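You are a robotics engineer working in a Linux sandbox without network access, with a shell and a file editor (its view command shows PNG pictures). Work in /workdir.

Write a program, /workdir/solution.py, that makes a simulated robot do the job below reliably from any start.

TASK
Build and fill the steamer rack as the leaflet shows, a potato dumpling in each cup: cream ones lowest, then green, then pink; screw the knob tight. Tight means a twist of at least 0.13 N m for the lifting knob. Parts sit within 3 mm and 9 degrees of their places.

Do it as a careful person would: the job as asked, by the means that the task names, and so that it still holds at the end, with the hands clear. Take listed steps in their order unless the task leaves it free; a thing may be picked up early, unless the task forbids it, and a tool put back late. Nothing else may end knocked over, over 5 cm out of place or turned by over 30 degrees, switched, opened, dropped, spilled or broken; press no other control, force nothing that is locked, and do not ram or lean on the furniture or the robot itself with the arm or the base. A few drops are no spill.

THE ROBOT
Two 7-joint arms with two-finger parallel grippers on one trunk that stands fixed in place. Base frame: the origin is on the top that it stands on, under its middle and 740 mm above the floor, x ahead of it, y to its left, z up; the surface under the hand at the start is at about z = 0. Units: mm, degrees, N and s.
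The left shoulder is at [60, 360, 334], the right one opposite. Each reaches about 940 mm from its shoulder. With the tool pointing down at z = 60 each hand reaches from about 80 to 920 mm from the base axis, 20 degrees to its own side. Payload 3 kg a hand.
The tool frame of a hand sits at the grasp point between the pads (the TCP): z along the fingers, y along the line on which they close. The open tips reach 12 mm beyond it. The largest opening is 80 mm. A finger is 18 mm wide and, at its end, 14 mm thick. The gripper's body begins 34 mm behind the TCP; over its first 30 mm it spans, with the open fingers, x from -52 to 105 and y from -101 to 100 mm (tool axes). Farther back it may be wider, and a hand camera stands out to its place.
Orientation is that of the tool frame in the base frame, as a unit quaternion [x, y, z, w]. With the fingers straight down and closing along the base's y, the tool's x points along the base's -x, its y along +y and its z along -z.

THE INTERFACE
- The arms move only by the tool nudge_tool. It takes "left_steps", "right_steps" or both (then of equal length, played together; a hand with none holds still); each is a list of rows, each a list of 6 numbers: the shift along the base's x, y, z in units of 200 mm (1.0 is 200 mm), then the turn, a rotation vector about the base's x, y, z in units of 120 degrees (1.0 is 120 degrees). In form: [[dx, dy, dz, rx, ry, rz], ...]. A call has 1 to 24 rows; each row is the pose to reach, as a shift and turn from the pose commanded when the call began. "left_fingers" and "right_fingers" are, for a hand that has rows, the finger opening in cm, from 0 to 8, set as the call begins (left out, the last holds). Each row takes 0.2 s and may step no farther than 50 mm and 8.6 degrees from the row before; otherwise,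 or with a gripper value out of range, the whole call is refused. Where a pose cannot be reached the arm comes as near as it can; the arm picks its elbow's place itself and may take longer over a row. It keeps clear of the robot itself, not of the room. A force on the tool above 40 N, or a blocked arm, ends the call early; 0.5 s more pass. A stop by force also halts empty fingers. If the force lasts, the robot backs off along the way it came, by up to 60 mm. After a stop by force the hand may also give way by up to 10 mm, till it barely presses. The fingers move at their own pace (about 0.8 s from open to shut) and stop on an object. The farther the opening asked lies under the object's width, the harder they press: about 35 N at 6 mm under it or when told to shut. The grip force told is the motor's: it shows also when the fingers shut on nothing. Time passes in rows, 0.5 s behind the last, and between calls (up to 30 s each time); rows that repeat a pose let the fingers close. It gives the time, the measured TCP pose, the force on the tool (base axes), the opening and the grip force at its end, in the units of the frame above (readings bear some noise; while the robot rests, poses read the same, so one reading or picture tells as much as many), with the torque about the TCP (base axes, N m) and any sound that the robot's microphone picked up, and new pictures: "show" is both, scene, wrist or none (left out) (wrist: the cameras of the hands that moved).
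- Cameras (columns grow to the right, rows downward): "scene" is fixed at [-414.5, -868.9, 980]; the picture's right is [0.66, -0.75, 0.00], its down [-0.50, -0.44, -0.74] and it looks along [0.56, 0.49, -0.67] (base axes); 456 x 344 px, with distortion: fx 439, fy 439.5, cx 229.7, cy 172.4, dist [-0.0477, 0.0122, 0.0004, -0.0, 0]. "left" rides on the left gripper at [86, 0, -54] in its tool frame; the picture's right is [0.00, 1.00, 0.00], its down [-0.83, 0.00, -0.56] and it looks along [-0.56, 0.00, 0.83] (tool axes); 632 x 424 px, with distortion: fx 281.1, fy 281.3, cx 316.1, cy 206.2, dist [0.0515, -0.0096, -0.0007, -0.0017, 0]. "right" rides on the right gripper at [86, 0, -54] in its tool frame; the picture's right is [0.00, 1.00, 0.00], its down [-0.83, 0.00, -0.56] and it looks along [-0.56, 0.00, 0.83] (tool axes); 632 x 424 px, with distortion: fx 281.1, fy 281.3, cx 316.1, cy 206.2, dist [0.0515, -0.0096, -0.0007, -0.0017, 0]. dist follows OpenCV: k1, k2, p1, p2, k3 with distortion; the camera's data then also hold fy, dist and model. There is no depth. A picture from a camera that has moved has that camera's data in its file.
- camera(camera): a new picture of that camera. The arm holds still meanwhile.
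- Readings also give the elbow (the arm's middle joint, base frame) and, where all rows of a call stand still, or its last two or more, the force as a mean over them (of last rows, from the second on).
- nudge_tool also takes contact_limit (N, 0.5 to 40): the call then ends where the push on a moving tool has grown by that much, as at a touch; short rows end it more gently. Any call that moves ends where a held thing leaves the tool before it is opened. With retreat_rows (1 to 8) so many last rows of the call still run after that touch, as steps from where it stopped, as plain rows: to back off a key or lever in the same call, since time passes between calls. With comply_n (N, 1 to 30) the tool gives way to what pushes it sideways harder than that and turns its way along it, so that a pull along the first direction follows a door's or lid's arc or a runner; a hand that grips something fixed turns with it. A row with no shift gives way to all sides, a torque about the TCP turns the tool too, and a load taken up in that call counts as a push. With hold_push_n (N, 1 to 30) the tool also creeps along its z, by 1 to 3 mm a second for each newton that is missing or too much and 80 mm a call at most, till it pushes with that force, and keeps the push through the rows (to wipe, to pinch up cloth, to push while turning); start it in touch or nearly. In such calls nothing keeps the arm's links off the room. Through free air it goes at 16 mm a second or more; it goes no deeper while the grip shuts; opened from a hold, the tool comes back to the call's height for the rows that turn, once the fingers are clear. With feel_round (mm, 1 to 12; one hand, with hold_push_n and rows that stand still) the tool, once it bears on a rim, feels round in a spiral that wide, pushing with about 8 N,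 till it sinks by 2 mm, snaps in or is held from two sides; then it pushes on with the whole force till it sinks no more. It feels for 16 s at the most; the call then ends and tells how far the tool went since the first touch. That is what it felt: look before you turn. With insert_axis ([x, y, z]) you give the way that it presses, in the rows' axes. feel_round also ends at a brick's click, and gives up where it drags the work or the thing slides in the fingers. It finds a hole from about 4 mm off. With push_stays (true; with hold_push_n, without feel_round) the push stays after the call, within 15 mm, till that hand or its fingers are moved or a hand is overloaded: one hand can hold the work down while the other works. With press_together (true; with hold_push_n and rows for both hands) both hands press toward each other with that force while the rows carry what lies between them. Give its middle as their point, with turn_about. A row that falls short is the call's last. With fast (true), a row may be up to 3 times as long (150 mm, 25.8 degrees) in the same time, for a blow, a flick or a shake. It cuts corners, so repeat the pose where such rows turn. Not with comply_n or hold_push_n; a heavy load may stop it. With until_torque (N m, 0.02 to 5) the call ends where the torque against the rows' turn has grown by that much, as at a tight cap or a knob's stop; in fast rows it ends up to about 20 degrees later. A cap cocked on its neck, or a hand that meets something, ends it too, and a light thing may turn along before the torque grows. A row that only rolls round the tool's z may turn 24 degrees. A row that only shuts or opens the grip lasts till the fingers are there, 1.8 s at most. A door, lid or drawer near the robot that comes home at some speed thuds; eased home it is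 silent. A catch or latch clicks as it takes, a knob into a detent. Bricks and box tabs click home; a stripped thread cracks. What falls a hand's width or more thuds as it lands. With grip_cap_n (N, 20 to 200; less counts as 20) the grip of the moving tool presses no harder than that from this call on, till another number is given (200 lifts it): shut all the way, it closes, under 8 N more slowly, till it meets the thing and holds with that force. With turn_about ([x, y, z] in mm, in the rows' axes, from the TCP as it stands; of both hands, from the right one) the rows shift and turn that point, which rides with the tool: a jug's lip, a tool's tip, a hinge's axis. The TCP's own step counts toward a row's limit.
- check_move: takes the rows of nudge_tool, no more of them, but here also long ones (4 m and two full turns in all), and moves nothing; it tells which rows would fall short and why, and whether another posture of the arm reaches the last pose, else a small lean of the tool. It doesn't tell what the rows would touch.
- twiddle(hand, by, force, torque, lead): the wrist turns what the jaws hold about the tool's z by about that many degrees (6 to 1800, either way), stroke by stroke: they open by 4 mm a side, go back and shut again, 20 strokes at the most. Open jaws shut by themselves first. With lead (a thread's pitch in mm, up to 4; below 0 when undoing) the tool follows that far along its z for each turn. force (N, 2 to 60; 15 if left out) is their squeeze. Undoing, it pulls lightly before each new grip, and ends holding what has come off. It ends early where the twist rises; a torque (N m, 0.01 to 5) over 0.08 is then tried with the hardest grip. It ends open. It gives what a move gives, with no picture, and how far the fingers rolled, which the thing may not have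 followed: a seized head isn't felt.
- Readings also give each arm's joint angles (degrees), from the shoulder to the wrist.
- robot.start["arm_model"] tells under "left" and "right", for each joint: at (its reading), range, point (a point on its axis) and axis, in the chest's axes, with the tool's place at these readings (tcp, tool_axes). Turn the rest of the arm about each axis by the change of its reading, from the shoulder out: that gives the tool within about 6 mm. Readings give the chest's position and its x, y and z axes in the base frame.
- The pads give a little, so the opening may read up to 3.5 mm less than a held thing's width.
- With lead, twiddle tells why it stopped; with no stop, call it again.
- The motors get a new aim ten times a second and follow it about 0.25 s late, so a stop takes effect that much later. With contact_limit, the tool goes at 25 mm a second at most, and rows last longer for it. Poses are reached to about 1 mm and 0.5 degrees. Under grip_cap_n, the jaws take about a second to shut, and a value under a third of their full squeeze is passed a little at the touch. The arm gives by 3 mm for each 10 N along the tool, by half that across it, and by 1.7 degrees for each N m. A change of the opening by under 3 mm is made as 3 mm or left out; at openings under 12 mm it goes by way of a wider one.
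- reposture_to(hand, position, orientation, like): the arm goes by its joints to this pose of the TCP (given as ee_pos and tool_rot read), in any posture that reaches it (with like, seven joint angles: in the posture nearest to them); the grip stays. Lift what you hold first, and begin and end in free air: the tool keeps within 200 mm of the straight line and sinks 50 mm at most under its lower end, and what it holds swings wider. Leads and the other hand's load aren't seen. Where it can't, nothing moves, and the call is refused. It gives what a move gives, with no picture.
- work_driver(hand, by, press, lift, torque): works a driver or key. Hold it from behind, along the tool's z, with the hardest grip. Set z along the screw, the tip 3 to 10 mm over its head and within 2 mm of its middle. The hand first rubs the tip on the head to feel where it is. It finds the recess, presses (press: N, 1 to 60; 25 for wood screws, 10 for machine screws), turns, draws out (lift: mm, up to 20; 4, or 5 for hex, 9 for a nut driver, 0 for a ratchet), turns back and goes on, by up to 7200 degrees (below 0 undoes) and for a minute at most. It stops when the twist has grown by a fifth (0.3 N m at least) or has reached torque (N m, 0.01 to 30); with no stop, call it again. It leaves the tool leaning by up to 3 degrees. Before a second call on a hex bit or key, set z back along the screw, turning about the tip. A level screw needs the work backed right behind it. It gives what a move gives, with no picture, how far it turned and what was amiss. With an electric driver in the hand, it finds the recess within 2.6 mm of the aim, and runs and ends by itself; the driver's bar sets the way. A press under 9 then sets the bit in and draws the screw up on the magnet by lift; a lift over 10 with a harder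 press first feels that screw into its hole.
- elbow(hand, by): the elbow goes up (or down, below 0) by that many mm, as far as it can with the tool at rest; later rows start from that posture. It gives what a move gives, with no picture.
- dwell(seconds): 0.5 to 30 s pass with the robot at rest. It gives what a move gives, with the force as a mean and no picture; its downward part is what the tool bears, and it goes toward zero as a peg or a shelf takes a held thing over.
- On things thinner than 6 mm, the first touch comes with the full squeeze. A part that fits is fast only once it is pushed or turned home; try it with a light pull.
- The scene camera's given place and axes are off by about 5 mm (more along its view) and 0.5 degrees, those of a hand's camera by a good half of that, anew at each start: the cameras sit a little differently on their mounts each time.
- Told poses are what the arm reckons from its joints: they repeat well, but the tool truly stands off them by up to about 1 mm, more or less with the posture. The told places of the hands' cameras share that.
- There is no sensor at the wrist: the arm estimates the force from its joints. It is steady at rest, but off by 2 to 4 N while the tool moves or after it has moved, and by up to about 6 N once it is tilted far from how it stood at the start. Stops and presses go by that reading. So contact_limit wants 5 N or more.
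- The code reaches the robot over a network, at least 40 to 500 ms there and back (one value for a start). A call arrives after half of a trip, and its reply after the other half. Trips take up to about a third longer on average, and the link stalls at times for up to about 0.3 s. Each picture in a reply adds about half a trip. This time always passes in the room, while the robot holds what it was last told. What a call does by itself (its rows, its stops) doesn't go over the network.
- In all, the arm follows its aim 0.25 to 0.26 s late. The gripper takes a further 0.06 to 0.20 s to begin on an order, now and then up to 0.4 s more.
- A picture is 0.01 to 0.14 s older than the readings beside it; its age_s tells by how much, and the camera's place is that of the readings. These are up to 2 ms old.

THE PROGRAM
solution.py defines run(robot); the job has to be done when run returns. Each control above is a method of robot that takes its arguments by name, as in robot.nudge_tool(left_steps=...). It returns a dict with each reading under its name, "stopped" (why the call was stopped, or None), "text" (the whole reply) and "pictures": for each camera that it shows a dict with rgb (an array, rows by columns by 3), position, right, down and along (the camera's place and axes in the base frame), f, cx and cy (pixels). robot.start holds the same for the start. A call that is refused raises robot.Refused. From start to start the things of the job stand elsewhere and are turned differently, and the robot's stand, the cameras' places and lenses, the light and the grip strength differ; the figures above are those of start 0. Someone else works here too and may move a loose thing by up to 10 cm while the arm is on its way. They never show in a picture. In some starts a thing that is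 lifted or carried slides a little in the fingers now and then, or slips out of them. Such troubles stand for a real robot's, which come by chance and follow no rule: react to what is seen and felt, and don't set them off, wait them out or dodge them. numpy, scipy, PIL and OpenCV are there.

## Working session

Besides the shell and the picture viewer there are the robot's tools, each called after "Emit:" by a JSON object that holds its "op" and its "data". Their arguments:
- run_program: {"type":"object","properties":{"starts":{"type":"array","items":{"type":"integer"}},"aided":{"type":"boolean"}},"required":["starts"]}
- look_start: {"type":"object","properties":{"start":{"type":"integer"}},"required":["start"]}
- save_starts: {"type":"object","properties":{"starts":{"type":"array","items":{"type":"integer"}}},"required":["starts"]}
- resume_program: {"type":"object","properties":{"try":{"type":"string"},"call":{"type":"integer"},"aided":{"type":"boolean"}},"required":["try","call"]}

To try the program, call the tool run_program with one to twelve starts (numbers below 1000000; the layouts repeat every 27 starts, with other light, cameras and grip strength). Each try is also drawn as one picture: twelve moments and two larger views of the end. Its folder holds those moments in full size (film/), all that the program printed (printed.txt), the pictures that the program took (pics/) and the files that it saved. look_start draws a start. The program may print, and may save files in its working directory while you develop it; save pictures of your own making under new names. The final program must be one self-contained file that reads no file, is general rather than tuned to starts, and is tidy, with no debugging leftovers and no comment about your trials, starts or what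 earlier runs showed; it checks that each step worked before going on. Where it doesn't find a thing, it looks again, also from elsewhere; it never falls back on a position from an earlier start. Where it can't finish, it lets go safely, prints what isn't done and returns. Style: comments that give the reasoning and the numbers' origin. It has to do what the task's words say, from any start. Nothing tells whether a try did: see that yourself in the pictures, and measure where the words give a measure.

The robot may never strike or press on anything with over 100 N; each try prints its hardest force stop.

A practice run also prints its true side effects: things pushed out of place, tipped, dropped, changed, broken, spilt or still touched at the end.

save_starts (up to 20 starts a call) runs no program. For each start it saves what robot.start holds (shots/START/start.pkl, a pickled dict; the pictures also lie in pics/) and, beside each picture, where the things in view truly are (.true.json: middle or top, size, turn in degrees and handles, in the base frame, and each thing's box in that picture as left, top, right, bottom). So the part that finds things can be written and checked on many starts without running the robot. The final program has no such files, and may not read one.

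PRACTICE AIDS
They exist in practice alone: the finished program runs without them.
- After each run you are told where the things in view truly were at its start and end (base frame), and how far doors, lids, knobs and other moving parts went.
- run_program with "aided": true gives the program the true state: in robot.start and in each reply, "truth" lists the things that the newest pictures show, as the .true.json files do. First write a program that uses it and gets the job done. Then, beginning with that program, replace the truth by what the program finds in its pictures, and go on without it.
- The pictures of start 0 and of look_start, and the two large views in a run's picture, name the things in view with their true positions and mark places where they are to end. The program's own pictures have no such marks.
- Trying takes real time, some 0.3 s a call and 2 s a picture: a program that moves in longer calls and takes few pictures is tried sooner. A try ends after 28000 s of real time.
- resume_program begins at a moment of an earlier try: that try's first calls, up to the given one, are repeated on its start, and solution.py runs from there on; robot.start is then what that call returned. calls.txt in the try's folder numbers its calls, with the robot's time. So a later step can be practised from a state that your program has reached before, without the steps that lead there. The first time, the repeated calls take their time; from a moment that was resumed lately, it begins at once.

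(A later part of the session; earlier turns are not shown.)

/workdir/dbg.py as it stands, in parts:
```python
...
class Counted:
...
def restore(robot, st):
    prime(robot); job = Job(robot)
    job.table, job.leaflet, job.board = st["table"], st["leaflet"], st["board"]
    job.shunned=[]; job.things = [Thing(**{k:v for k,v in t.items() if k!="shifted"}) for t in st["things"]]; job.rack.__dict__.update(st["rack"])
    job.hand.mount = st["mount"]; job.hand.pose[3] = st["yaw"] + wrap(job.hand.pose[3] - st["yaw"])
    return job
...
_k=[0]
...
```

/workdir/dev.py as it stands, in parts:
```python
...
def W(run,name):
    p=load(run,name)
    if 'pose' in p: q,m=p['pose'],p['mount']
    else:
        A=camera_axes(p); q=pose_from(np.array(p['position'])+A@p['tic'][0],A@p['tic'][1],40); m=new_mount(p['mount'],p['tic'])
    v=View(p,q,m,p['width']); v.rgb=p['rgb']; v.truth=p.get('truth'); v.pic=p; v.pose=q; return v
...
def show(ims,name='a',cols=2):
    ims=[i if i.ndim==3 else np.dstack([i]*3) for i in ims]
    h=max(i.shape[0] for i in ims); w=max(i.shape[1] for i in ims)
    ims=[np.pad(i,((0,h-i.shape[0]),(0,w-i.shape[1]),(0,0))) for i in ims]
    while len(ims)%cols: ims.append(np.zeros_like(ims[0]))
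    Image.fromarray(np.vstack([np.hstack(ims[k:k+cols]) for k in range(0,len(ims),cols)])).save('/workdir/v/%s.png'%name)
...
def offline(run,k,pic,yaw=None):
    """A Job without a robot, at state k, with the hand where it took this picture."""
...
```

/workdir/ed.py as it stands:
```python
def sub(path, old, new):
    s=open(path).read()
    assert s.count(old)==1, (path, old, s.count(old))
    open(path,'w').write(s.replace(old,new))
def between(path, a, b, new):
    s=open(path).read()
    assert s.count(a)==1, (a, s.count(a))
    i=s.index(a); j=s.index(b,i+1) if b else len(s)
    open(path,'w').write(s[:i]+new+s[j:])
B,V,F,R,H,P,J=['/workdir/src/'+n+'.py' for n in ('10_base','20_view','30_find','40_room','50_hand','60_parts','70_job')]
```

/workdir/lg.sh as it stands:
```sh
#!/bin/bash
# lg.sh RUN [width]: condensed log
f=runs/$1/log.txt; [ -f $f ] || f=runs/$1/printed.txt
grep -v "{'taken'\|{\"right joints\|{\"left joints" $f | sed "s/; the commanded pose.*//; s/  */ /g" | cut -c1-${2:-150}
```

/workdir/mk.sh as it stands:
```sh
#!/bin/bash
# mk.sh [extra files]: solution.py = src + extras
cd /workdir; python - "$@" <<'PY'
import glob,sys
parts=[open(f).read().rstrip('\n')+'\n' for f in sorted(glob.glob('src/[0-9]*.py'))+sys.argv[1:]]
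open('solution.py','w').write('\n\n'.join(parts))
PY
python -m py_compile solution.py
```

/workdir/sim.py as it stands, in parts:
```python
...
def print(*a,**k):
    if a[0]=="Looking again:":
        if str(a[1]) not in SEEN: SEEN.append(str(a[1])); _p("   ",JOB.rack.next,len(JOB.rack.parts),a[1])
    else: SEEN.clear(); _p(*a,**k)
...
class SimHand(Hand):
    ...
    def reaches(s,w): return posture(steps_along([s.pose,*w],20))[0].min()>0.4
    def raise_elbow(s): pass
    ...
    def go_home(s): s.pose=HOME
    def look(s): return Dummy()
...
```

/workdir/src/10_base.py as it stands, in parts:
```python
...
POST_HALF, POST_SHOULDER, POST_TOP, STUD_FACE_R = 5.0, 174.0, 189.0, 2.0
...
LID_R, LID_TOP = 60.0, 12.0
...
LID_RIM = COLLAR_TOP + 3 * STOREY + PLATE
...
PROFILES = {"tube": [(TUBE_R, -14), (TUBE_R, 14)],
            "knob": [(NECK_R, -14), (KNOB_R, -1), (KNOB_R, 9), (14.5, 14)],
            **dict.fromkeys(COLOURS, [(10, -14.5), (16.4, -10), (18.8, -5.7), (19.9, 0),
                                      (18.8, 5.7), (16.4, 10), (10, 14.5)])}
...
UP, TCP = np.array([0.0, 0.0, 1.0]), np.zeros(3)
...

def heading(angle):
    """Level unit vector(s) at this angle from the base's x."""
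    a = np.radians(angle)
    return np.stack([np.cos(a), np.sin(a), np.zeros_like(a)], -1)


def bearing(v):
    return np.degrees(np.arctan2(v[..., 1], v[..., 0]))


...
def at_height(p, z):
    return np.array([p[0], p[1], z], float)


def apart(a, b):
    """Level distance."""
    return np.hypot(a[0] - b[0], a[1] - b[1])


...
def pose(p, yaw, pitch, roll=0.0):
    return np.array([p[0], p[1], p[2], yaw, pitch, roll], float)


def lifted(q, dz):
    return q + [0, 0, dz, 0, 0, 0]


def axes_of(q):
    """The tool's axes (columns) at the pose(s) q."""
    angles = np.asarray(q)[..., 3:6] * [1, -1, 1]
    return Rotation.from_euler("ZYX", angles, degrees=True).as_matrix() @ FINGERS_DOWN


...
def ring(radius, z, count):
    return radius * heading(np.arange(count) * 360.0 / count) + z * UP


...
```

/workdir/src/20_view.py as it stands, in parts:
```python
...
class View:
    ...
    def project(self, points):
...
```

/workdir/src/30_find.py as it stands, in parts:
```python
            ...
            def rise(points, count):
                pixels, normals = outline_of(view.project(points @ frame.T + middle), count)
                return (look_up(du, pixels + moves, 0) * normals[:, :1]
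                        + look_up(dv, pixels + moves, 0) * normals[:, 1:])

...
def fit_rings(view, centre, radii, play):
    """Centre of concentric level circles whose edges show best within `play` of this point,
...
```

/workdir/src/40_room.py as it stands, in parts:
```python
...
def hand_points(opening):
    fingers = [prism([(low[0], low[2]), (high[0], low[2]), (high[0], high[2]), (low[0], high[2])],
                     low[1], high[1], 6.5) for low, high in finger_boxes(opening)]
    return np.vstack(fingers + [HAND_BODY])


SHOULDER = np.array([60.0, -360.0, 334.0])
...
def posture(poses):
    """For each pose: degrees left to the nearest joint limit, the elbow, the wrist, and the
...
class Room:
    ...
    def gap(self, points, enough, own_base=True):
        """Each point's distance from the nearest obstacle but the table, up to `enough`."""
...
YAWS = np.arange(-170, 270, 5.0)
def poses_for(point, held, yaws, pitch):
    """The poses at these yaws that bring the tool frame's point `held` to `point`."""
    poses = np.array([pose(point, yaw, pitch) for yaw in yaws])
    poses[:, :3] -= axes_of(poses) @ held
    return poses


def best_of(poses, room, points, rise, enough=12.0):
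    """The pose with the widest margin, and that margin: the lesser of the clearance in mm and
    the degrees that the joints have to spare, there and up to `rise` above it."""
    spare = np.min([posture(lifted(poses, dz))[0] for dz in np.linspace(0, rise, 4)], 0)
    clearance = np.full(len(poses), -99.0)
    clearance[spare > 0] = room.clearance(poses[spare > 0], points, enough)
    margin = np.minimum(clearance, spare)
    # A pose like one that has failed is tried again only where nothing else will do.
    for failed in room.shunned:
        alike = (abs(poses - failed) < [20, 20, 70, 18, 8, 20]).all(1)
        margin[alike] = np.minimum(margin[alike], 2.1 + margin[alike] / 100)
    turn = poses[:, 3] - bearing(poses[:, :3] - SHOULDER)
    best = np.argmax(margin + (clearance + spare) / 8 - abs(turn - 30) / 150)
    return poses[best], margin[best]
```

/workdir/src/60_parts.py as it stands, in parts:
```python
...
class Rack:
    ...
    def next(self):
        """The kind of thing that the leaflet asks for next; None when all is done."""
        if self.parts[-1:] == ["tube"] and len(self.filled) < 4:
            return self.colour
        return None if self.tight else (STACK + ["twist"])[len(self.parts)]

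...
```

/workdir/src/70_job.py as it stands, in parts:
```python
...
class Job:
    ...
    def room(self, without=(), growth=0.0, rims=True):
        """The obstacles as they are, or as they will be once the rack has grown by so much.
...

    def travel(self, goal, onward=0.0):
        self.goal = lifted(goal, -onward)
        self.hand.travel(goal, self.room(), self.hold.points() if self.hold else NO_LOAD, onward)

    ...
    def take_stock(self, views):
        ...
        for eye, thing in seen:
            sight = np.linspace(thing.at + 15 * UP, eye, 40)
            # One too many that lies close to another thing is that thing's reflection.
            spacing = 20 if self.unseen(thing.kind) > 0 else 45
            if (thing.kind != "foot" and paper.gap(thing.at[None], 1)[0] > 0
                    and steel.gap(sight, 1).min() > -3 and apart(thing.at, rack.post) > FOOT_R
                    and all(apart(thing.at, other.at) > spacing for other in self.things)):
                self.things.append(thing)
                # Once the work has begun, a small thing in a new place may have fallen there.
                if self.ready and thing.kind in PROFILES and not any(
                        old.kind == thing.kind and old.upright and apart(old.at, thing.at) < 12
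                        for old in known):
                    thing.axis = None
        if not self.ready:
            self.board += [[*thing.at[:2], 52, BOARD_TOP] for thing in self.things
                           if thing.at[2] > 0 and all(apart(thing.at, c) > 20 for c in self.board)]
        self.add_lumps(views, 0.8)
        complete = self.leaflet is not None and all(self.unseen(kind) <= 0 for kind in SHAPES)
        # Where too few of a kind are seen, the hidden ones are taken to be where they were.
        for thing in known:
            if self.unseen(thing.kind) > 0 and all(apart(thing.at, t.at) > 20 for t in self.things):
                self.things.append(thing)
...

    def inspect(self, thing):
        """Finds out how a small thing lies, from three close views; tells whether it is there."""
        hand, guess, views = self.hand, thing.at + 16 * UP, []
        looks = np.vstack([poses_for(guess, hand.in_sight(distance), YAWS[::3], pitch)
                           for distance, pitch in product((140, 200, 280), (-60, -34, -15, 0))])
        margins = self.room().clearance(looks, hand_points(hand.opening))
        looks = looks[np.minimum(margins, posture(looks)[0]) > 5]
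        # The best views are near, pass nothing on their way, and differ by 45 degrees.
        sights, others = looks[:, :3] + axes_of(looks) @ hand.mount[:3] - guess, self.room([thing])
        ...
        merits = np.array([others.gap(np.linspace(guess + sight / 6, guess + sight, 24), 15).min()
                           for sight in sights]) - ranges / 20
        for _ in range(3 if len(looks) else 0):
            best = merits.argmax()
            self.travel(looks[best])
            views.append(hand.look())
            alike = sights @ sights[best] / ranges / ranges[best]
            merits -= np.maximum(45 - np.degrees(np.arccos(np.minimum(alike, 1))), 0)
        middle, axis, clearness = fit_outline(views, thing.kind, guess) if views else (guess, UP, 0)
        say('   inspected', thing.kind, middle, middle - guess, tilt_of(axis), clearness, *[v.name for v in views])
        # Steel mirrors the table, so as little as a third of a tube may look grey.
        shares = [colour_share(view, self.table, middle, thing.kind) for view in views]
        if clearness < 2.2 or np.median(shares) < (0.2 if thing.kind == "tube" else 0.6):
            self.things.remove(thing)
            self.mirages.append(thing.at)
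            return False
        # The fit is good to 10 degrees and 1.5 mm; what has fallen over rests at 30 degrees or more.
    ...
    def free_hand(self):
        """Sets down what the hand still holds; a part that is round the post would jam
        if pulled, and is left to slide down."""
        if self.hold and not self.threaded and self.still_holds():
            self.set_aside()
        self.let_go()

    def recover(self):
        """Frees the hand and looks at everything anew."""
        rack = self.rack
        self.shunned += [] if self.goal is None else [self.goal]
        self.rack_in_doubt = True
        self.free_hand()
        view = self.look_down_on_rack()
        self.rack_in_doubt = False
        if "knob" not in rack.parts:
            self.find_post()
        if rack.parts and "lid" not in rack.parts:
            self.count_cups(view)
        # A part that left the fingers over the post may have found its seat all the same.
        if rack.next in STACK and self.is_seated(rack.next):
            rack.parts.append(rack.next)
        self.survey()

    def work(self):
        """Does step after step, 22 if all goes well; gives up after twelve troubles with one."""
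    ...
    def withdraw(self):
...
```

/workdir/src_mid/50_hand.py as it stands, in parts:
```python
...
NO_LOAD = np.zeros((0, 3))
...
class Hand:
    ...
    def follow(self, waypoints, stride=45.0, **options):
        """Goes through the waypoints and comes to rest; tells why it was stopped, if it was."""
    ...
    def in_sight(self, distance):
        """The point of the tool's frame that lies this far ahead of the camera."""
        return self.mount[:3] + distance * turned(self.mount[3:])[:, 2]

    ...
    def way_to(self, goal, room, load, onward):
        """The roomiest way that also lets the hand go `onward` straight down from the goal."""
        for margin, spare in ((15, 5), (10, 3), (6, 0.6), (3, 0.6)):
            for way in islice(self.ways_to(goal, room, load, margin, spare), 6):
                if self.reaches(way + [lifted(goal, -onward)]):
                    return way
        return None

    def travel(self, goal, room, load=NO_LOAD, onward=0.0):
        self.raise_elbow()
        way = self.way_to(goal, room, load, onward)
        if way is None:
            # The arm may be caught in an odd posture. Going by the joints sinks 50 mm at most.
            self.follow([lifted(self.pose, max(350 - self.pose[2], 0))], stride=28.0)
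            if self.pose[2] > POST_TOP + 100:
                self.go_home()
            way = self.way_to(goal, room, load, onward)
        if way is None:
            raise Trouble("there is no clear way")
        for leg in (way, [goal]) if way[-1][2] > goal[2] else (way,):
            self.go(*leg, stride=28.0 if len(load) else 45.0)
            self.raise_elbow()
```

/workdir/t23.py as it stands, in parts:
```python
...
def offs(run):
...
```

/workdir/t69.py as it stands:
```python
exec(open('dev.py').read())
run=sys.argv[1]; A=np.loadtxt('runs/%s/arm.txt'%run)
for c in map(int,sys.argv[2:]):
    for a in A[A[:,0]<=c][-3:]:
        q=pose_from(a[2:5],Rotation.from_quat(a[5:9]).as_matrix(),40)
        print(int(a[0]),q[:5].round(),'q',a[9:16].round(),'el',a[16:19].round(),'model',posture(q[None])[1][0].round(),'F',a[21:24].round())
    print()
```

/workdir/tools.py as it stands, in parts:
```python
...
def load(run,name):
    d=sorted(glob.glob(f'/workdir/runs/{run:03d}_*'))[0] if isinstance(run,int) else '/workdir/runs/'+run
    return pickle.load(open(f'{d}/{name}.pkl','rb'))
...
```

```bash
cd /workdir; python - <<'E'
from ed import *
sub(B,'''def heading(angle):''','''class NoWay(Trouble):
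    """The arm finds no way to a pose, and has not set out."""


def heading(angle):''')
between(R,'def best_of(',None,'''def margins_of(poses, room, points, rise, enough=12.0):
    """Each pose's margin: the lesser of the clearance in mm and the degrees that the joints
    have to spare, there and up to `rise` above it. And the sum of the two."""
    spare = np.min([posture(lifted(poses, dz))[0] for dz in np.linspace(0, rise, 4)], 0)
    clearance = np.full(len(poses), -99.0)
    clearance[spare > 0] = room.clearance(poses[spare > 0], points, enough)
    margin = np.minimum(clearance, spare)
    # A pose like one that has failed is tried again only where nothing else will do.
    for failed in room.shunned:
        alike = (abs(poses - failed) < [20, 20, 70, 18, 8, 20]).all(1)
        margin[alike] = np.minimum(margin[alike], 2.1 + margin[alike] / 100)
    return margin, clearance + spare


def best_of(poses, room, points, rise, enough=12.0):
    """The pose with the widest margin, and that margin."""
    margin, both = margins_of(poses, room, points, rise, enough)
    turn = poses[:, 3] - bearing(poses[:, :3] - SHOULDER)
    best = np.argmax(margin + both / 8 - abs(turn - 30) / 150)
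    return poses[best], margin[best]
''')
between(H,'    def travel(self, goal','        for leg in (way','''    def rise(self, room, load):
        """Goes high above everything. Folded up near its shoulder, the arm would meet itself
        on the way; then it first edges to where the joints have more to spare."""
        points = np.vstack([hand_points(self.opening), load])
        edges = np.vstack([np.pad(ring(20, 8, 8), ((0, 0), (0, 3))), np.outer([12, -12], np.eye(6)[3])])
        for _ in range(6):
            if self.pose[2] > 345 or self.reaches([lifted(self.pose, 350 - self.pose[2])]):
                break
            poses = self.pose + edges[room.clearance(self.pose + edges, points) > 1]
            poses = sorted(poses, key=lambda q: -posture(np.array([q, lifted(q, 80)]))[0].sum())
            self.follow(list(islice((q for q in poses if self.reaches([q])), 1)), stride=8.0)
        self.follow([lifted(self.pose, max(350 - self.pose[2], 0))], stride=28.0)

    def travel(self, goal, room, load=NO_LOAD, onward=0.0):
        self.raise_elbow()
        way = self.way_to(goal, room, load, onward)
        if way is None:
            # The arm may be caught in an odd posture. Going by the joints sinks 50 mm at most.
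            self.rise(room, load)
            if self.pose[2] > POST_TOP + 100:
                self.go_home()
            way = self.way_to(goal, room, load, onward)
        if way is None:
            raise NoWay("there is no clear way")
''')
between(J,'    def inspect(self, thing):','        middle, axis, clearness = fit_outline','''    def views_of(self, thing):
        """Up to three close views of a thing. The best ones are near, pass nothing on their
        way, leave the arm at ease, and differ by 45 degrees."""
        hand, middle, views = self.hand, thing.at + 16 * UP, []
        looks = np.vstack([poses_for(middle, hand.in_sight(distance), YAWS[::3], pitch)
                           for distance, pitch in product((140, 200, 280), (-60, -34, -15, 0))])
        margins = margins_of(looks, self.room(), hand_points(hand.opening), 150)[0]
        looks, margins = looks[margins > 4], margins[margins > 4]
        sights, others = looks[:, :3] + axes_of(looks) @ hand.mount[:3] - middle, self.room([thing])
        ranges = np.linalg.norm(sights, axis=1)
        merits = np.array([others.gap(np.linspace(middle + sight / 6, middle + sight, 24), 15).min()
                           for sight in sights]) - ranges / 20 + 2 * np.minimum(margins, 10)
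        for _ in range(min(len(looks), 8)):
            best = merits.argmax()
            angles = np.degrees(np.arccos(np.minimum(sights @ sights[best] / ranges / ranges[best], 1)))
            try:
                self.travel(looks[best])
            except NoWay:
                merits[abs(looks[:, 3] - looks[best, 3]) < 20] -= 20
                continue
            views.append(hand.look())
            if len(views) == 3:
                break
            merits -= np.maximum(45 - angles, 0)
        return views

    def inspect(self, thing):
        """Finds out how a small thing lies; tells whether it is there."""
        guess, views = thing.at + 16 * UP, self.views_of(thing)
''')
sub(J,'''                # Once the work has begun, a small thing in a new place may have fallen there.
                if self.ready and thing.kind in PROFILES and not any(
                        old.kind == thing.kind and old.upright and apart(old.at, thing.at) < 12
                        for old in known):
                    thing.axis = None
''','''                old = next((old for old in known if old.kind == thing.kind and old.upright
                            and apart(old.at, thing.at) < 12), None)
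                if old:
                    thing.yaw, thing.shifted = old.yaw, old.shifted
                elif self.ready and thing.kind in PROFILES:
                    # Once the work has begun, a small thing in a new place may have fallen there.
                    thing.axis = None
''')
E
cat > t78.py <<'E'
exec(open('dev.py').read())
for run,k,pic,at in (('046_start146',4,'039',None),('046_start149',14,'105',None),('045_start111',35,'242',None)):
    job=offline(run,k,pic); job.mirages=[]; job.troubles=0; L=[]
    job.travel=lambda q,onward=0: L.append(q); job.hand.look=lambda: 1
    for th in [t for t in job.things if t.axis is None and t.kind!='knob']:
        L.clear(); job.views_of(th); print(run,th.kind,th.at)
        for q in L: print('   ',q[:5].round(),posture(np.array([q,lifted(q,100)]))[0].round(),(q[:3]+axes_of(q)@job.hand.mount[:3]-th.at).round())
E
python t78.py
```

```text
046_start146 tube [ 187.42 -155.17    0.  ]
    [ 230. -159.   64.   -5.  -34.] [11. 11.] [  0.  -0. 156.]
    [217. -74.  94.  70. -60.] [11. 11.] [ 30.  83. 195.]
    [ 266. -248.  166.  -50.  -60.] [10. 11.] [ 79. -95. 267.]
046_start149 cream [ 236.03 -436.86   10.  ]
    [ 275. -451.   72.  -20.  -34.] [11. 11.] [  0.  -0. 156.]
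    [ 312. -402.  103.   25.  -60.] [11. 11.] [ 80.  37. 196.]
    [ 207. -516.  103. -110.  -60.] [11. 11.] [-30. -83. 196.]
046_start149 pink [ 164. -412.    0.]
    [ 156. -496.   93.  -95.  -60.] [11. 11.] [ -8. -88. 196.]
    [ 240. -377.   93.   25.  -60.] [11. 11.] [ 80.  37. 196.]
    [ 205. -300.  165.   70.  -60.] [ 9. 11.] [ 42. 116. 268.]
045_start111 pink [ 175.83 -402.38    0.  ]
    [ 228. -423.   42.  -20.  -60.] [11. 11.] [ 56. -20. 142.]
    [ 135. -511.  169. -110.  -60.] [11. 11.] [ -41. -113.  269.]
    [ 216. -294.  169.   70.  -60.] [11. 11.] [ 41. 113. 269.]
045_start111 pink [ 108.2  -523.99    0.  ]
    [  65. -559.   42. -140.  -60.] [11. 11.] [-46. -39. 142.]
    [ 164. -530.   42.   -5.  -60.] [11. 11.] [ 60.  -5. 142.]
    [ 117. -579.   42.  -80.  -60.] [11. 11.] [ 11. -59. 142.]
```

```bash
cd /workdir; python - <<'E'
from ed import *
sub(J,'''        margins = margins_of(looks, self.room(), hand_points(hand.opening), 150)[0]
''','''        # From this height on, the hand misses a small thing that it does not know of.
        looks = looks[looks[:, 2] > 62]
        margins = margins_of(looks, self.room(), hand_points(hand.opening), 150)[0]
''')
E
cat ex_res.py; cat res.sh
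```

```text
def run(robot):
    robot=Counted(robot); robot.n=51
    job=restore(robot,pickle.load(open('/workdir/runs/018_start29/state%02d.pkl'%2,'rb')))
    for k,(name,step) in list(enumerate(job.steps()))[2:]:
        keep(job,k,robot.n); print(k,name,'call',robot.n,'pic',_count[0])
        if k==7: break
        try: step()
        except Trouble as t: print('TROUBLE',t); return
#!/bin/bash
# res.sh RUN K LAST CALL: dev build that resumes at step K of RUN and stops before step LAST
cd /workdir; cat > ex_res.py <<EOT
def run(robot):
    robot=Counted(robot); robot.n=$4
    job=restore(robot,pickle.load(open('/workdir/runs/$1/state%02d.pkl'%$2,'rb')))
    for k,(name,step) in list(enumerate(job.steps()))[$2:]:
        keep(job,k,robot.n); print(k,name,'call',robot.n,'pic',_count[0])
        if k==$3: break
        try: step()
        except Trouble as t: print('TROUBLE',t); return
EOT
./mk.sh dbg.py ex_res.py
```

```bash
cd /workdir; cat > res.sh <<'E'
#!/bin/bash
# res.sh RUN K TROUBLES STEPS CALL [extra]: dev build that resumes at state K of RUN and does so many marks
cd /workdir; cat > ex_res.py <<EOT
_mark=mark
class Enough(Exception): pass
def mark(job):
    _mark(job)
    if _k[0]>$4: raise Enough
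def run(robot):
    robot=Counted(robot); robot.n=$5
    job=restore(robot,pickle.load(open('/workdir/runs/$1/state%02d.pkl'%$2,'rb'))); job.ready=True; job.troubles=$3
    try: job.work()
    except Enough: pass
    job.withdraw()
EOT
./mk.sh dbg.py $6 ex_res.py
E
./res.sh 046_start146 5 1 7 170
```

```text
(no output)
```

Emit:
{"op": "resume_program", "data": {"try": "046_start146", "call": 170, "aided": true}}

```text
start 146: the program ran to its end; ended at 407 s after 561 calls; force stops 0; side effects: none; picture: runs/048_start146/film.png
truly, at the start (base frame, mm): steamer foot middle [333.0, -199.0, 94.0], turned -94.0 degrees; plain dumpling middle [241.0, -617.0, 25.0], turned -89.0 degrees; plain dumpling middle [385.0, -615.0, 25.0], turned -89.0 degrees; plain dumpling middle [313.0, -616.0, 25.0], turned -89.0 degrees; plain dumpling middle [239.0, -481.0, 25.0], turned -89.0 degrees; steamer tray middle [257.0, -21.0, 9.0], turned -87.0 degrees; spacer tube middle [188.0, -156.0, 14.0], turned -94.0 degrees; spinach dumpling middle [384.0, -547.0, 25.0], turned -89.0 degrees; spinach dumpling middle [383.0, -411.0, 25.0], turned -89.0 degrees; spinach dumpling middle [240.0, -549.0, 25.0], turned -89.0 degrees; spinach dumpling middle [312.0, -548.0, 25.0], turned -89.0 degrees; steamer tray middle [454.0, -18.0, 9.0], turned -94.0 degrees; spacer tube middle [228.0, -169.0, 14.0], turned -97.0 degrees; beet dumpling middle [311.0, -480.0, 25.0], turned -89.0 degrees; beet dumpling middle [383.0, -479.0, 25.0], turned -89.0 degrees; beet dumpling middle [239.0, -413.0, 25.0], turned -89.0 degrees
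truly, at the end (base frame, mm): steamer foot middle [418.0, -235.0, 94.0], turned -64.0 degrees; plain dumpling middle [241.0, -617.0, 25.0], turned -89.0 degrees; plain dumpling middle [313.0, -616.0, 25.0], turned -89.0 degrees; plain dumpling middle [239.0, -481.0, 25.0], turned -89.0 degrees; steamer tray middle [257.0, -21.0, 9.0], turned -87.0 degrees; spacer tube middle [188.0, -156.0, 14.0], turned -94.0 degrees; spinach dumpling middle [383.0, -411.0, 25.0], turned -89.0 degrees; spinach dumpling middle [240.0, -549.0, 25.0], turned -89.0 degrees; steamer tray middle [454.0, -18.0, 9.0], turned -94.0 degrees; spacer tube middle [228.0, -169.0, 14.0], turned -97.0 degrees; steamer tray middle [201.0, 190.0, 9.0], turned -49.0 degrees; drip cover middle [419.0, 167.0, 7.0], turned -74.0 degrees; lifting knob middle [515.0, -482.0, 14.0], turned -70.0 degrees; dumpling board middle [312.0, -514.0, 5.0], turned -89.0 degrees
Looking again: there is no clear way
Looking again: there is no clear way
Looking again: there is no clear way
Looking again: there is no clear way
Looking again: there is no clear way
Looking again: there is no clear way
Looking again: there is no clear way
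Looking again: there is no clear way
```

```bash
cd /workdir; ./lg.sh 048_start146 150 | grep -v "^ *\(stud\|wiggled\|rings\|in hand\|lowest\|lowered\|margins\|dots\|low dots\|post\)" | head -42; python t69.py 048_start146 178 184 | cut -c1-200
```

```text
Looking again: there is no clear way
# 0 tray call 234 pic 0 t 271.7 cpu 2
Looking again: there is no clear way
# 1 tray call 296 pic 0 t 288.2 cpu 3
Looking again: there is no clear way
# 2 tray call 358 pic 0 t 304.6 cpu 5
Looking again: there is no clear way
# 3 tray call 420 pic 0 t 320.9 cpu 6
Looking again: there is no clear way
# 4 tray call 482 pic 0 t 337.4 cpu 8
Looking again: there is no clear way
# 5 tray call 544 pic 0 t 354.2 cpu 9
Looking again: there is no clear way
# 6 tray call 606 pic 0 t 370.6 cpu 11
Looking again: there is no clear way
# 7 tray call 668 pic 0 t 387.4 cpu 12
171 [ 213. -209.   60.  -65.  -60.] q [ 71.  24. -56. 169.  84.  79.  -6.] el [ 180. -221.  604.] model [ 198. -296.  623.] F [ 1. -3.  2.]
173 [ 213. -209.   60.  -65.  -60.] q [ 71.  24. -56. 169.  84.  79.  -6.] el [ 180. -221.  604.] model [ 198. -295.  623.] F [ 2. -3.  2.]

171 [ 213. -209.   60.  -65.  -60.] q [ 71.  24. -56. 169.  84.  79.  -6.] el [ 180. -221.  604.] model [ 198. -296.  623.] F [ 1. -3.  2.]
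173 [ 213. -209.   60.  -65.  -60.] q [ 71.  24. -56. 169.  84.  79.  -6.] el [ 180. -221.  604.] model [ 198. -295.  623.] F [ 2. -3.  2.]
```

```bash
cd /workdir; python - <<'E'
from ed import *
between(H,'    def rise(self, room','    def travel(self, goal','''    def unfold(self, room):
        """Folded up near its shoulder, the arm may be unable to lift without meeting itself.
        It then edges to where the joints have more to spare."""
        edges = np.vstack([np.pad(ring(20, 8, 8), ((0, 0), (0, 3))), np.outer([12, -12], np.eye(6)[3])])
        for _ in range(6):
            if self.pose[2] > POST_TOP + 100 or self.reaches([lifted(self.pose, 50)]):
                return
            poses = self.pose + edges[room.clearance(self.pose + edges, hand_points(self.opening)) > 1]
            poses = sorted(poses, key=lambda q: -posture(np.array([q, lifted(q, 80)]))[0].sum())
            self.follow(list(islice((q for q in poses if self.reaches([q])), 1)), stride=8.0)

''')
sub(H,'''            self.rise(room, load)
''','''            self.follow([lifted(self.pose, max(350 - self.pose[2], 0))], stride=28.0)
''')
sub(J,'''        self.rack_in_doubt = True
        self.free_hand()
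''','''        self.hand.unfold(self.room())
        self.rack_in_doubt = True
        self.free_hand()
''')
E
./res.sh 046_start146 5 1 7 170
```

```text
(no output)
```

Emit:
{"op": "resume_program", "data": {"try": "046_start146", "call": 170, "aided": true}}

```text
start 146: the program ran to its end; ended at 694 s after 278 calls; force stops 0; side effects: none; picture: runs/049_start146/film.png
truly, at the start (base frame, mm): steamer foot middle [333.0, -199.0, 94.0], turned -94.0 degrees; plain dumpling middle [241.0, -617.0, 25.0], turned -89.0 degrees; plain dumpling middle [385.0, -615.0, 25.0], turned -89.0 degrees; plain dumpling middle [313.0, -616.0, 25.0], turned -89.0 degrees; plain dumpling middle [239.0, -481.0, 25.0], turned -89.0 degrees; steamer tray middle [257.0, -21.0, 9.0], turned -87.0 degrees; spacer tube middle [188.0, -156.0, 14.0], turned -94.0 degrees; spinach dumpling middle [384.0, -547.0, 25.0], turned -89.0 degrees; spinach dumpling middle [383.0, -411.0, 25.0], turned -89.0 degrees; spinach dumpling middle [240.0, -549.0, 25.0], turned -89.0 degrees; spinach dumpling middle [312.0, -548.0, 25.0], turned -89.0 degrees; steamer tray middle [454.0, -18.0, 9.0], turned -94.0 degrees; spacer tube middle [228.0, -169.0, 14.0], turned -97.0 degrees; beet dumpling middle [311.0, -480.0, 25.0], turned -89.0 degrees; beet dumpling middle [383.0, -479.0, 25.0], turned -89.0 degrees; beet dumpling middle [239.0, -413.0, 25.0], turned -89.0 degrees
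truly, at the end (base frame, mm): steamer foot middle [418.0, -235.0, 94.0], turned -64.0 degrees; plain dumpling middle [373.0, -222.0, 42.0], turned 48.0 degrees; steamer tray middle [417.0, -235.0, 79.0], turned -154.0 degrees; spacer tube middle [188.0, -156.0, 14.0], turned -94.0 degrees; spinach dumpling middle [384.0, -547.0, 25.0], turned -89.0 degrees; spinach dumpling middle [383.0, -411.0, 25.0], turned -89.0 degrees; spinach dumpling middle [240.0, -549.0, 25.0], turned -89.0 degrees; spinach dumpling middle [312.0, -548.0, 25.0], turned -89.0 degrees; steamer tray middle [417.0, -235.0, 33.0], turned -153.0 degrees; spacer tube middle [228.0, -169.0, 14.0], turned -97.0 degrees; beet dumpling middle [311.0, -480.0, 25.0], turned -89.0 degrees; beet dumpling middle [383.0, -479.0, 25.0], turned -89.0 degrees; beet dumpling middle [239.0, -413.0, 25.0], turned -89.0 degrees; beet dumpling middle [311.0, -412.0, 25.0], turned -89.0 degrees; steamer tray middle [201.0, 190.0, 9.0], turned -49.0 degrees; drip cover middle [419.0, 167.0, 7.0], turned -74.0 degrees
```

```bash
cd /workdir; ./lg.sh 049_start146 150 | grep -v "^ *\(stud\|wiggled\|rings\|in hand\|lowest\|lowered\|margins\|dots\|low dots\|post\)" | head -42; python t69.py 049_start146 178 184 | cut -c1-200
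```

```text
 lumps knob 0.8 0.99 [ 516. -482. 0.]
# 0 tray call 203 pic 8 t 289.6 cpu 7
 inspected tube [ 187.2 -155.78 14.08] [-0.14 0.47 -1.92] 0.7 4.91 009 010 011
 inspected knob [ 515.15 -482.06 13.4 ] [-0.85 -0.06 -2.6 ] 0.0 3.09 012 013 014
 seen tray [453.94 -17.88 0.05] [-0.3 -0.57 0.05] -3.96
 grip [454.14 -14.89 22. 86.04 -45. 0. ] [ 0.06 -0.21 0.2 ] 24.1 29.3
 seated [ 0.18 -0.83 -0.16] -0.09 0.01
# 1 tube call 264 pic 23 t 393.3 cpu 18
 seen tube [ 222.46 -307.85 28. ] [ 0.6 0.3 28. ] 0.0
 grip [ 225.04 -304.79 22. 50. -45. 0. ] [ 0.16 0.29 -0.1 ] 21.5 29.4
 wall 0.58
# 2 cream call 290 pic 29 t 438.1 cpu 21
 plan 3 [ 239.01 -617.7 10. ] [ 238.46 -617.45 33.06 -25. -25. 0. ] [ 461.68 -249.89 53.38 20. -25. 0. ]
 seen cream [ 241.01 -616.16 10. ] [2. 1.54 0. ] 0.0
 grip [ 240.46 -615.9 33.06 -25. -25. 0. ] [0.34 0.7 0.34] 37.1 1.4
 placed [-0.38 0.06 17.8 ]
# 3 cream call 319 pic 34 t 490.1 cpu 30
 plan 2 [ 237.69 -481.26 10. ] [ 238.16 -481.66 33.22 -40. -35. 0. ] [ 402.6 -280.43 53.69 -70. -35. 0. ]
 seen cream [ 239.18 -480.37 10. ] [1.49 0.89 0. ] 0.0
 grip [ 239.65 -480.77 33.22 -40. -35. 0. ] [0.55 0.57 0.88] 37.4 1.1
 placed [ 0.1 0.72 17.8 ]
# 4 cream call 349 pic 39 t 540.0 cpu 37
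 plan 0 [ 383.24 -616.45 10. ] [ 382.65 -616.34 33.06 -10. -25. 0. ] [ 432.29 -190.39 53.38 110. -25. 0. ]
 seen cream [ 384.78 -614.82 10. ] [1.53 1.63 0. ] 0.0
 grip [ 384.18 -614.71 33.06 -10. -25. 0. ] [0.02 0.31 0.04] 37.1 1.3
 placed [-0.27 -0.1 17.8 ]
# 5 cream call 374 pic 44 t 582.0 cpu 42
 plan 1 [ 311.15 -616.9 10. ] [ 310.55 -616.79 33.06 -10. -25. 0. ] [ 372.52 -220.51 53.38 120. -25. 0. ]
 seen cream [ 312.85 -615.69 10. ] [1.71 1.21 0. ] 0.0
 grip [ 312.26 -615.59 33.06 -10. -25. 0. ] [ 0.14 -0.71 0.64] 37.1 1.7
 placed [-0.93 -0.09 17.8 ]
 cups {0, 1, 2, 3} {0, 1, 2, 3} []
# 6 tray call 403 pic 50 t 629.4 cpu 46
 seen tray [256.52 -21.75 -0.17] [ 0.28 0.06 -0.17] 2.59
 grip [256.38 -18.75 22. 92.59 -45. 0. ] [-0.18 0.25 0.7 ] 24.4 28.4
 seated [-0.2 -0.82 -0.18] 0.13 0.07
# 7 tube call 446 pic 59 t 691.0 cpu 51
171 [ 213. -209.   60.  -65.  -60.] q [ 71.  24. -56. 169.  84.  79.  -6.] el [ 180. -221.  604.] model [ 198. -296.  623.] F [ 1. -3.  2.]
175 [ 212. -209.   60.  -53.  -60.] q [ 72.  26. -55. 165.  75.  80.  -6.] el [ 180. -211.  599.] model [ 209. -330.  623.] F [ 2. -2.  3.]
177 [ 212. -209.   60.  -53.  -60.] q [ 56.  18. -42. 166.  70.  72.  -4.] el [ 194. -259.  614.] model [ 209. -330.  623.] F [ 1. -2.  3.]

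179 [ 296. -205.  310.  -14.  -50.] q [ -8. -19.  23. 142.  26. 103.  19.] el [  34. -324.  658.] model [  44. -364.  660.] F [-0. -1.  2.]
180 [ 443. -197.  310.   54.  -32.] q [ -0.  -4.  29. 124. -12.  88. -23.] el [ 111. -320.  654.] model [ 120. -337.  654.] F [-1. -0.  2.]
183 [ 468. -208.  188.   55.  -25.] q [ -1.   6.  26. 133. -16.  65. -20.] el [ 167. -326.  641.] model [ 155. -300.  641.] F [-0. -1.  1.]
```

```bash
cd /workdir; cat t23.py | head -30; python t23.py 046 2>&1 | tail -12 | cut -c1-200; for s in 142 145 148; do echo == $s; ./lg.sh 046_start$s 160 | grep -B6 -A7 "Looking again: the \(knob\|fingers\|rack\)" | grep -v "^ *\(stud\|wiggled\|rings\|in hand\|lowest\|lowered\|margins\|dots\|low dots\)"| head -30; done
```

```text
from dev import *
def offs(run):
    hist={}
    for f in sorted(glob.glob('runs/%s/[0-9][0-9][0-9].pkl'%run)):
        T=pickle.load(open(f,'rb')).get('truth') or []
        tr=[t for t in T if 'tray' in t['name'] and t['centre'][2]>25 and t['centre'][2]<130 and t['tilt']<2]
        for d in T:
            if 'dumpling' not in d['name']: continue
            for t in tr:
                if abs(d['centre'][2]-t['centre'][2]-8.5)<3 and apart(d['centre'],t['centre'])<60:
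                    cups=np.array(t['centre'])+CUPS@spin(t['yaw']).T; k=np.argmin([apart(c,d['centre']) for c in cups])
                    hist.setdefault((round(t['centre'][2]/46),k),[]).append((f[-7:-4],(np.array(d['centre'])-cups[k])[:2],d['tilt']))
    return hist
if __name__=='__main__':
  for r in sorted(glob.glob('runs/'+sys.argv[1]+'*')):
    h=offs(r[5:]); print(r[5:],' '.join('%.1f>%.1f'%(np.hypot(*v[0][1]),np.hypot(*v[-1][1])) for k,v in sorted(h.items())))
  for k,v in sorted(offs(sys.argv[2]).items())[:4]: print(k,[(a,*b.round().astype(int).tolist()) for a,b,c in v[::max(len(v)//8,1)]])
046_start145 0.6>0.6 0.9>0.9 0.6>0.5 1.4>1.4 0.9>0.5 0.6>0.5 0.9>0.9 1.6>1.6 0.9>1.1 1.3>1.0 0.9>1.1 0.6>1.4
046_start146 
046_start147 1.6>0.6 1.2>0.8 1.2>0.8 0.2>0.8 1.6>1.6 0.3>0.3 1.0>0.3 0.3>1.3
046_start148 0.5>0.5 1.0>0.9 1.6>0.9 1.6>1.6 0.4>0.4 0.4>0.4 2.2>2.2 1.3>1.3 0.5>0.5 0.5>0.5 1.0>1.0 1.9>1.9
046_start149 0.7>0.7 0.7>0.7 0.9>0.9
046_start150 0.6>1.0 1.0>1.0 0.5>1.3 0.5>0.5 1.1>1.6 0.4>0.5 0.4>0.5 1.3>0.6
046_start151 1.3>1.5 0.8>1.5 0.4>1.3 0.8>0.8 0.1>1.4 1.4>1.4 1.0>1.4 1.0>1.4
Traceback (most recent call last):
  File "/workdir/t23.py", line 17, in <module>
    for k,v in sorted(offs(sys.argv[2]).items())[:4]: print(k,[(a,*b.round().astype(int).tolist()) for a,b,c in v[::max(len(v)//8,1)]])
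                           ~~~~~~~~^^^
IndexError: list index out of range
== 142
 lumps knob 0.8 1.0 [ 544. -302. 0.]
 lumps knob 0.8 1.0 [ 544. -304. 0.]
 post [-0.8 1.2 0. ] -17.6
# 0 tray call 30 pic 9 t 43.6 cpu 8
 inspected knob [ 548.92 -285.22 29.15] [ 4.92 18.78 13.15] 58.0 2.68 010 011 012
Looking again: the knob is not where it seemed to be
# 1 tray call 43 pic 12 t 66.4 cpu 10
 post [-0.1 -0.1 0. ] -0.23
 lumps knob 0.8 0.96 [ 558. -232. 0.]
# 2 tray call 67 pic 20 t 94.1 cpu 14
 inspected knob [ 556.28 -233.18 13.93] [-1.72 -1.18 -2.07] 0.0 2.66 021 022 023
 stand [ 392.95 -224.88 0. ] [ 402.99 -235.16 0. ] 37.82 40.52 [ 392.95 -224.88 168. 72.18 0. 0. ] 8.0
 post [0.8 1.6 0. ] 0.6
== 145
 plan 1 [ 405.86 -565.34 10. ] [ 405.26 -565.45 33.06 10. -25. 0. ] [ 343.54 -185.73 53.38 120. -25. 0. ]
 seen cream [ 407.29 -564.49 10. ] [1.43 0.85 0. ] 0.0
 loose 36.9 37.1 0.0
 loose 35.9 36.2 0.0
 loose 34.9 35.0 0.0
Looking again: the fingers do not press on the dumpling
# 7 cream call 253 pic 48 t 382.5 cpu 34
 post [0. 0.4 0. ] 1.01
 cups {0, 2, 3} {0, 2, 3} []
 lumps knob 0.8 1.0 [ 522. -386. 0.]
# 8 cream call 274 pic 55 t 404.2 cpu 41
 inspected cream [ 325.86 -579.92 24.98] [ 1.14 0.7 -1.02] 10.04 3.29 056 057 058
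 inspected knob [ 524.4 -383.99 13.42] [ 2.4 2.01 -2.58] 0.0 3.15 059 060 061
== 148
 lumps knob 0.8 1.0 [ 478. -366. 0.]
 lumps knob 0.8 1.0 [ 480. -366. 0.]
 post [ 0.4 -0.5 0. ] -23.38
# 0 tray call 30 pic 9 t 42.5 cpu 8
 inspected knob [ 483.45 -364.28 13.79] [ 3.45 1.72 -2.21] 0.0 3.13 010 011 012
 stand [ 344.19 -218.43 0. ] [ 388.06 -199.99 0. ] -40.62 34.23 [ 344.19 -218.43 168. 66.62 0. 0. ] 5.99
Looking again: the rack has been moved
# 1 tray call 45 pic 13 t 67.5 cpu 10
 post [-2. 0.8 0. ] 10.08
 lumps knob 0.8 1.0 [ 480. -366. 0.]
# 2 tray call 72 pic 22 t 95.2 cpu 15
 inspected knob [ 483.53 -364.17 13.85] [ 3.53 1.83 -2.15] 0.0 3.16 023 024 025
 stand [ 390.23 -157.24 0. ] [ 388.06 -199.99 0. ] 39.3 35.19 [ 390.23 -157.24 168. 76.7 0. 0. ] 8.0
 post [ 1.3 -0.6 0. ] -0.65
--
 grip [354.96 150.68 21. 90. 0. 0. ] [ 0.74 0.12 -0.1 ] 34.8 43.6
 knob [ 0.26 0.25 181.7 ]
# 26 twist call 886 pic 176 t 1401.6 cpu 126
 gap [5.25 5.6 5.94 6.31 6.56 5.38 5.77 6.5 7.27 7.63] 0.95
 lid [ -2.63 -10.74 173.84] 1.66
Looking again: the rack has been moved
# 27 twist call 894 pic 178 t 1410.7 cpu 126
# 28 twist call 907 pic 182 t 1426.1 cpu 130
 gap [5.2 5.49 5.8 6.16 6.49 4.87 5.34 6.16 6.85 7.29] 0.95
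 lid [ -0.55 -0.47 164.5 ] 1.75
 twiddled [ 0.06 0.54 198.4 -45.17 -0.56 0.76] None 1000.0 7
 lid [ 0.09 -0.25 164.65] 1.77
 twiddled [ 0.17 0.69 195.7 -45.18 0.34 -0.23] None 1000.0 7
```

```bash
cd /workdir; grep -h "^   lid" runs/04[236]*/log.txt | awk '{gsub(/[\[\]]/," "); if ($4>100) printf "%.1f,%.0f,%.2f ", sqrt($2*$2+$3*$3), $4, $5}' | fold -w 200; echo; cat > t80.py <<'E'
exec(open('dev.py').read())
run='046_start148'; post=pickle.load(open('runs/%s/state26.pkl'%run,'rb'))['rack']['post']; ims=[]
for p in ('178','184'):
    v=W(run,p); c,cl=fit_rings(v,at_height(post,LID_RIM),(LID_R,),12); im=v.rgb.copy()
    for q in v.project(c+ring(LID_R,0,60)): cv2.circle(im,tuple(q.round().astype(int)),1,(255,0,0),-1)
    ims.append(im); print(c-post,cl,v.pose)
show(ims)
E
python t80.py
```

```text
0.5,164,1.80 0.4,165,1.84 0.2,165,1.83 0.7,164,1.81 0.2,164,1.76 0.1,165,1.61 0.3,165,1.84 0.7,164,1.75 0.4,165,1.70 0.4,165,1.82 0.5,165,1.77 0.5,165,1.69 0.2,165,1.87 0.3,165,1.80 0.3,165,1.79 0.3,1
66,1.84 0.8,165,1.81 0.2,164,1.71 0.8,164,1.78 0.8,164,1.68 0.6,165,1.71 0.6,164,1.72 0.5,165,1.75 0.1,165,1.70 0.5,164,1.88 0.1,165,1.80 0.1,165,1.70 1.1,165,1.82 0.1,165,1.83 0.6,164,1.74 0.5,164,1.
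74 0.8,165,1.66 0.1,165,1.63 0.8,165,1.77 1.1,165,1.81 0.4,165,1.76 0.5,165,1.87 0.8,165,1.77 0.2,165,1.72 0.6,164,1.91 0.4,165,1.79 0.3,165,1.76 0.8,164,1.96 0.7,165,1.85 0.1,164,1.77 0.1,165,1.82 0.
7,165,1.72 0.1,165,1.65 0.6,165,1.76 0.5,165,1.78 0.1,165,1.71 0.3,164,1.73 0.4,165,1.73 0.4,165,1.67 0.6,165,1.87 0.5,165,1.74 0.5,165,1.75 1.5,165,1.72 0.7,165,1.84 0.4,165,1.70 1.1,165,1.75 0.7,165
,1.71 0.2,164,1.66 0.3,165,1.84 0.2,165,1.78 0.7,165,1.75 1.2,164,1.82 0.6,165,1.80 0.1,164,1.71 0.4,165,1.81 0.9,165,1.69 0.2,165,1.70 0.3,165,1.82 0.2,165,1.68 0.4,165,1.64 0.6,165,1.88 0.8,165,1.68
 0.1,165,1.68 11.1,174,1.66 0.7,164,1.75 0.3,165,1.77 0.2,164,1.72 0.3,165,1.74 0.8,165,1.81 0.1,164,1.80 0.9,165,1.76 0.6,165,1.82 0.4,165,1.76 
[ -2.63 -10.74 173.84] 1.6612837290210278 [ 389.4  -201.3   237.2    55.69    0.11    0.46]
[ -0.55  -0.47 164.5 ] 1.7451073676639108 [ 389.2  -201.3   237.4    55.69   -0.16   -0.3 ]
```

View /workdir/v/a.png

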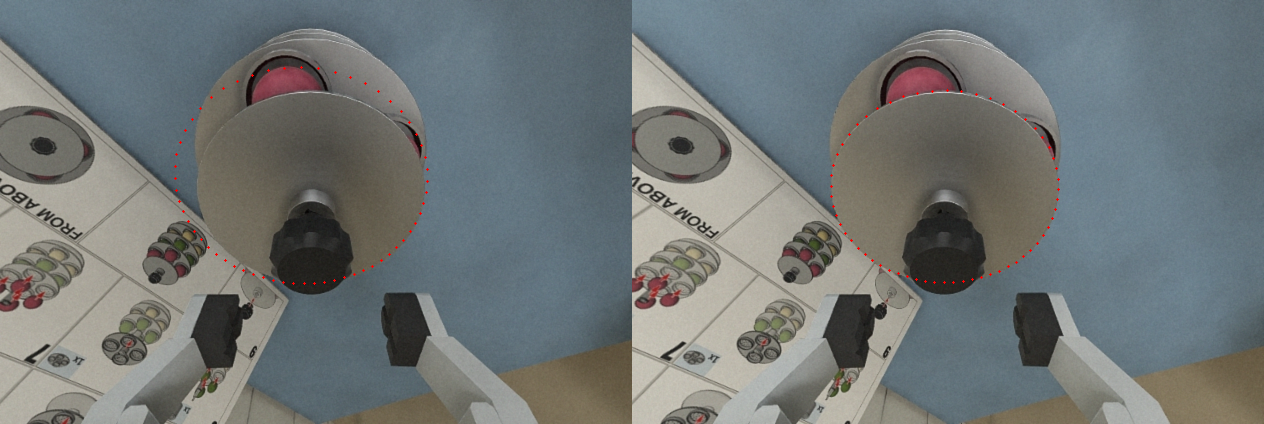

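```bash
cd /workdir; cat > t81.py <<'E'
exec(open('t23.py').read().split("if __name__")[0])
for r in sorted(glob.glob('runs/'+sys.argv[1]+'*')):
    h=offs(r[5:]); o=sorted([(np.hypot(*v[-1][1]),v[-1][2]) for v in h.values()])[::-1]
    print(r[5:],len(o),'worst',' '.join('%.1f'%x[0] for x in o[:3]),'tilts',sorted(min(x[1],180-x[1]) for x in o)[-2:],'flipped',sum(x[1]>90 for x in o))
E
python t81.py 046; ./lg.sh 046_start143 150 | grep -A9 "Looking again" | grep -v "^ *\(stud\|wiggled\|rings\|in hand\|lowest\|lowered\|margins\|dots\|low dots\|post\|lumps\|inspected knob\)"| head -50
```

```text
046_start140 8 worst 1.4 1.2 1.2 tilts [0, 0] flipped 0
046_start141 8 worst 2.0 1.8 1.3 tilts [0, 0] flipped 0
046_start142 8 worst 2.0 1.3 1.0 tilts [0, 0] flipped 0
046_start143 8 worst 4.7 1.4 1.2 tilts [0, 0] flipped 1
046_start144 8 worst 2.3 2.3 1.9 tilts [0, 0] flipped 0
046_start145 12 worst 1.6 1.4 1.4 tilts [0, 0] flipped 0
046_start146 0 worst  tilts [] flipped 0
046_start147 8 worst 1.6 1.3 0.8 tilts [0, 0] flipped 0
046_start148 12 worst 2.2 1.9 1.6 tilts [0, 0] flipped 0
046_start149 3 worst 0.9 0.7 0.7 tilts [0, 0] flipped 0
046_start150 8 worst 1.6 1.3 1.0 tilts [0, 0] flipped 0
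046_start151 8 worst 1.5 1.5 1.4 tilts [0, 0] flipped 0
Looking again: the cream dumpling is not in the fingers as it was
# 7 cream call 257 pic 51 t 462.5 cpu 42
 cups {0, 2} {0, 2} []
# 8 cream call 280 pic 59 t 490.3 cpu 47
 inspected cream [ 184.34 -300.98 15.17] [ 0.19 -1.55 -0.83] 9.6 3.25 060 061 062
 plan 3 [ 247.71 -425.4 10. ] [ 248.29 -425.19 33.22 20. -35. 0. ] [ 400.15 -187.42 53.69 30. -35. 0. ]
--
Looking again: a move was cut short: stopped in row 5 (right hand): the held thing left the tool
# 12 tube call 415 pic 87 t 720.5 cpu 62
 cups set() set() []
 wall -0.0
# 13 tube call 443 pic 95 t 759.0 cpu 69
 inspected tube [ 193.76 -206.08 13.8 ] [ 2.27 -0.26 -2.2 ] 6.74 4.94 096 097 098
--
Looking again: a move was cut short: stopped in row 5 (right hand): the held thing left the tool
# 20 tube call 657 pic 139 t 1152.6 cpu 110
 cups set() set() []
 wall -0.06
# 21 tube call 682 pic 147 t 1185.8 cpu 116
 inspected tube [ 190.61 -204.53 14.22] [-0.66 -0.35 -1.78] 4.02 4.28 148 149 150
--
Looking again: a move was cut short: stopped in row 6 (right hand): the held thing left the tool
# 27 lid call 881 pic 185 t 1544.4 cpu 150
 cups {0, 1, 2, 3} {0, 1, 2, 3} []
 lid [ 8.08 -12.1 18.4 ] 1.47
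# 28 lid call 906 pic 193 t 1577.1 cpu 155
 seen lid [427.36 182.28 12. ] [ 0.85 1.45 12. ] 2.4
```

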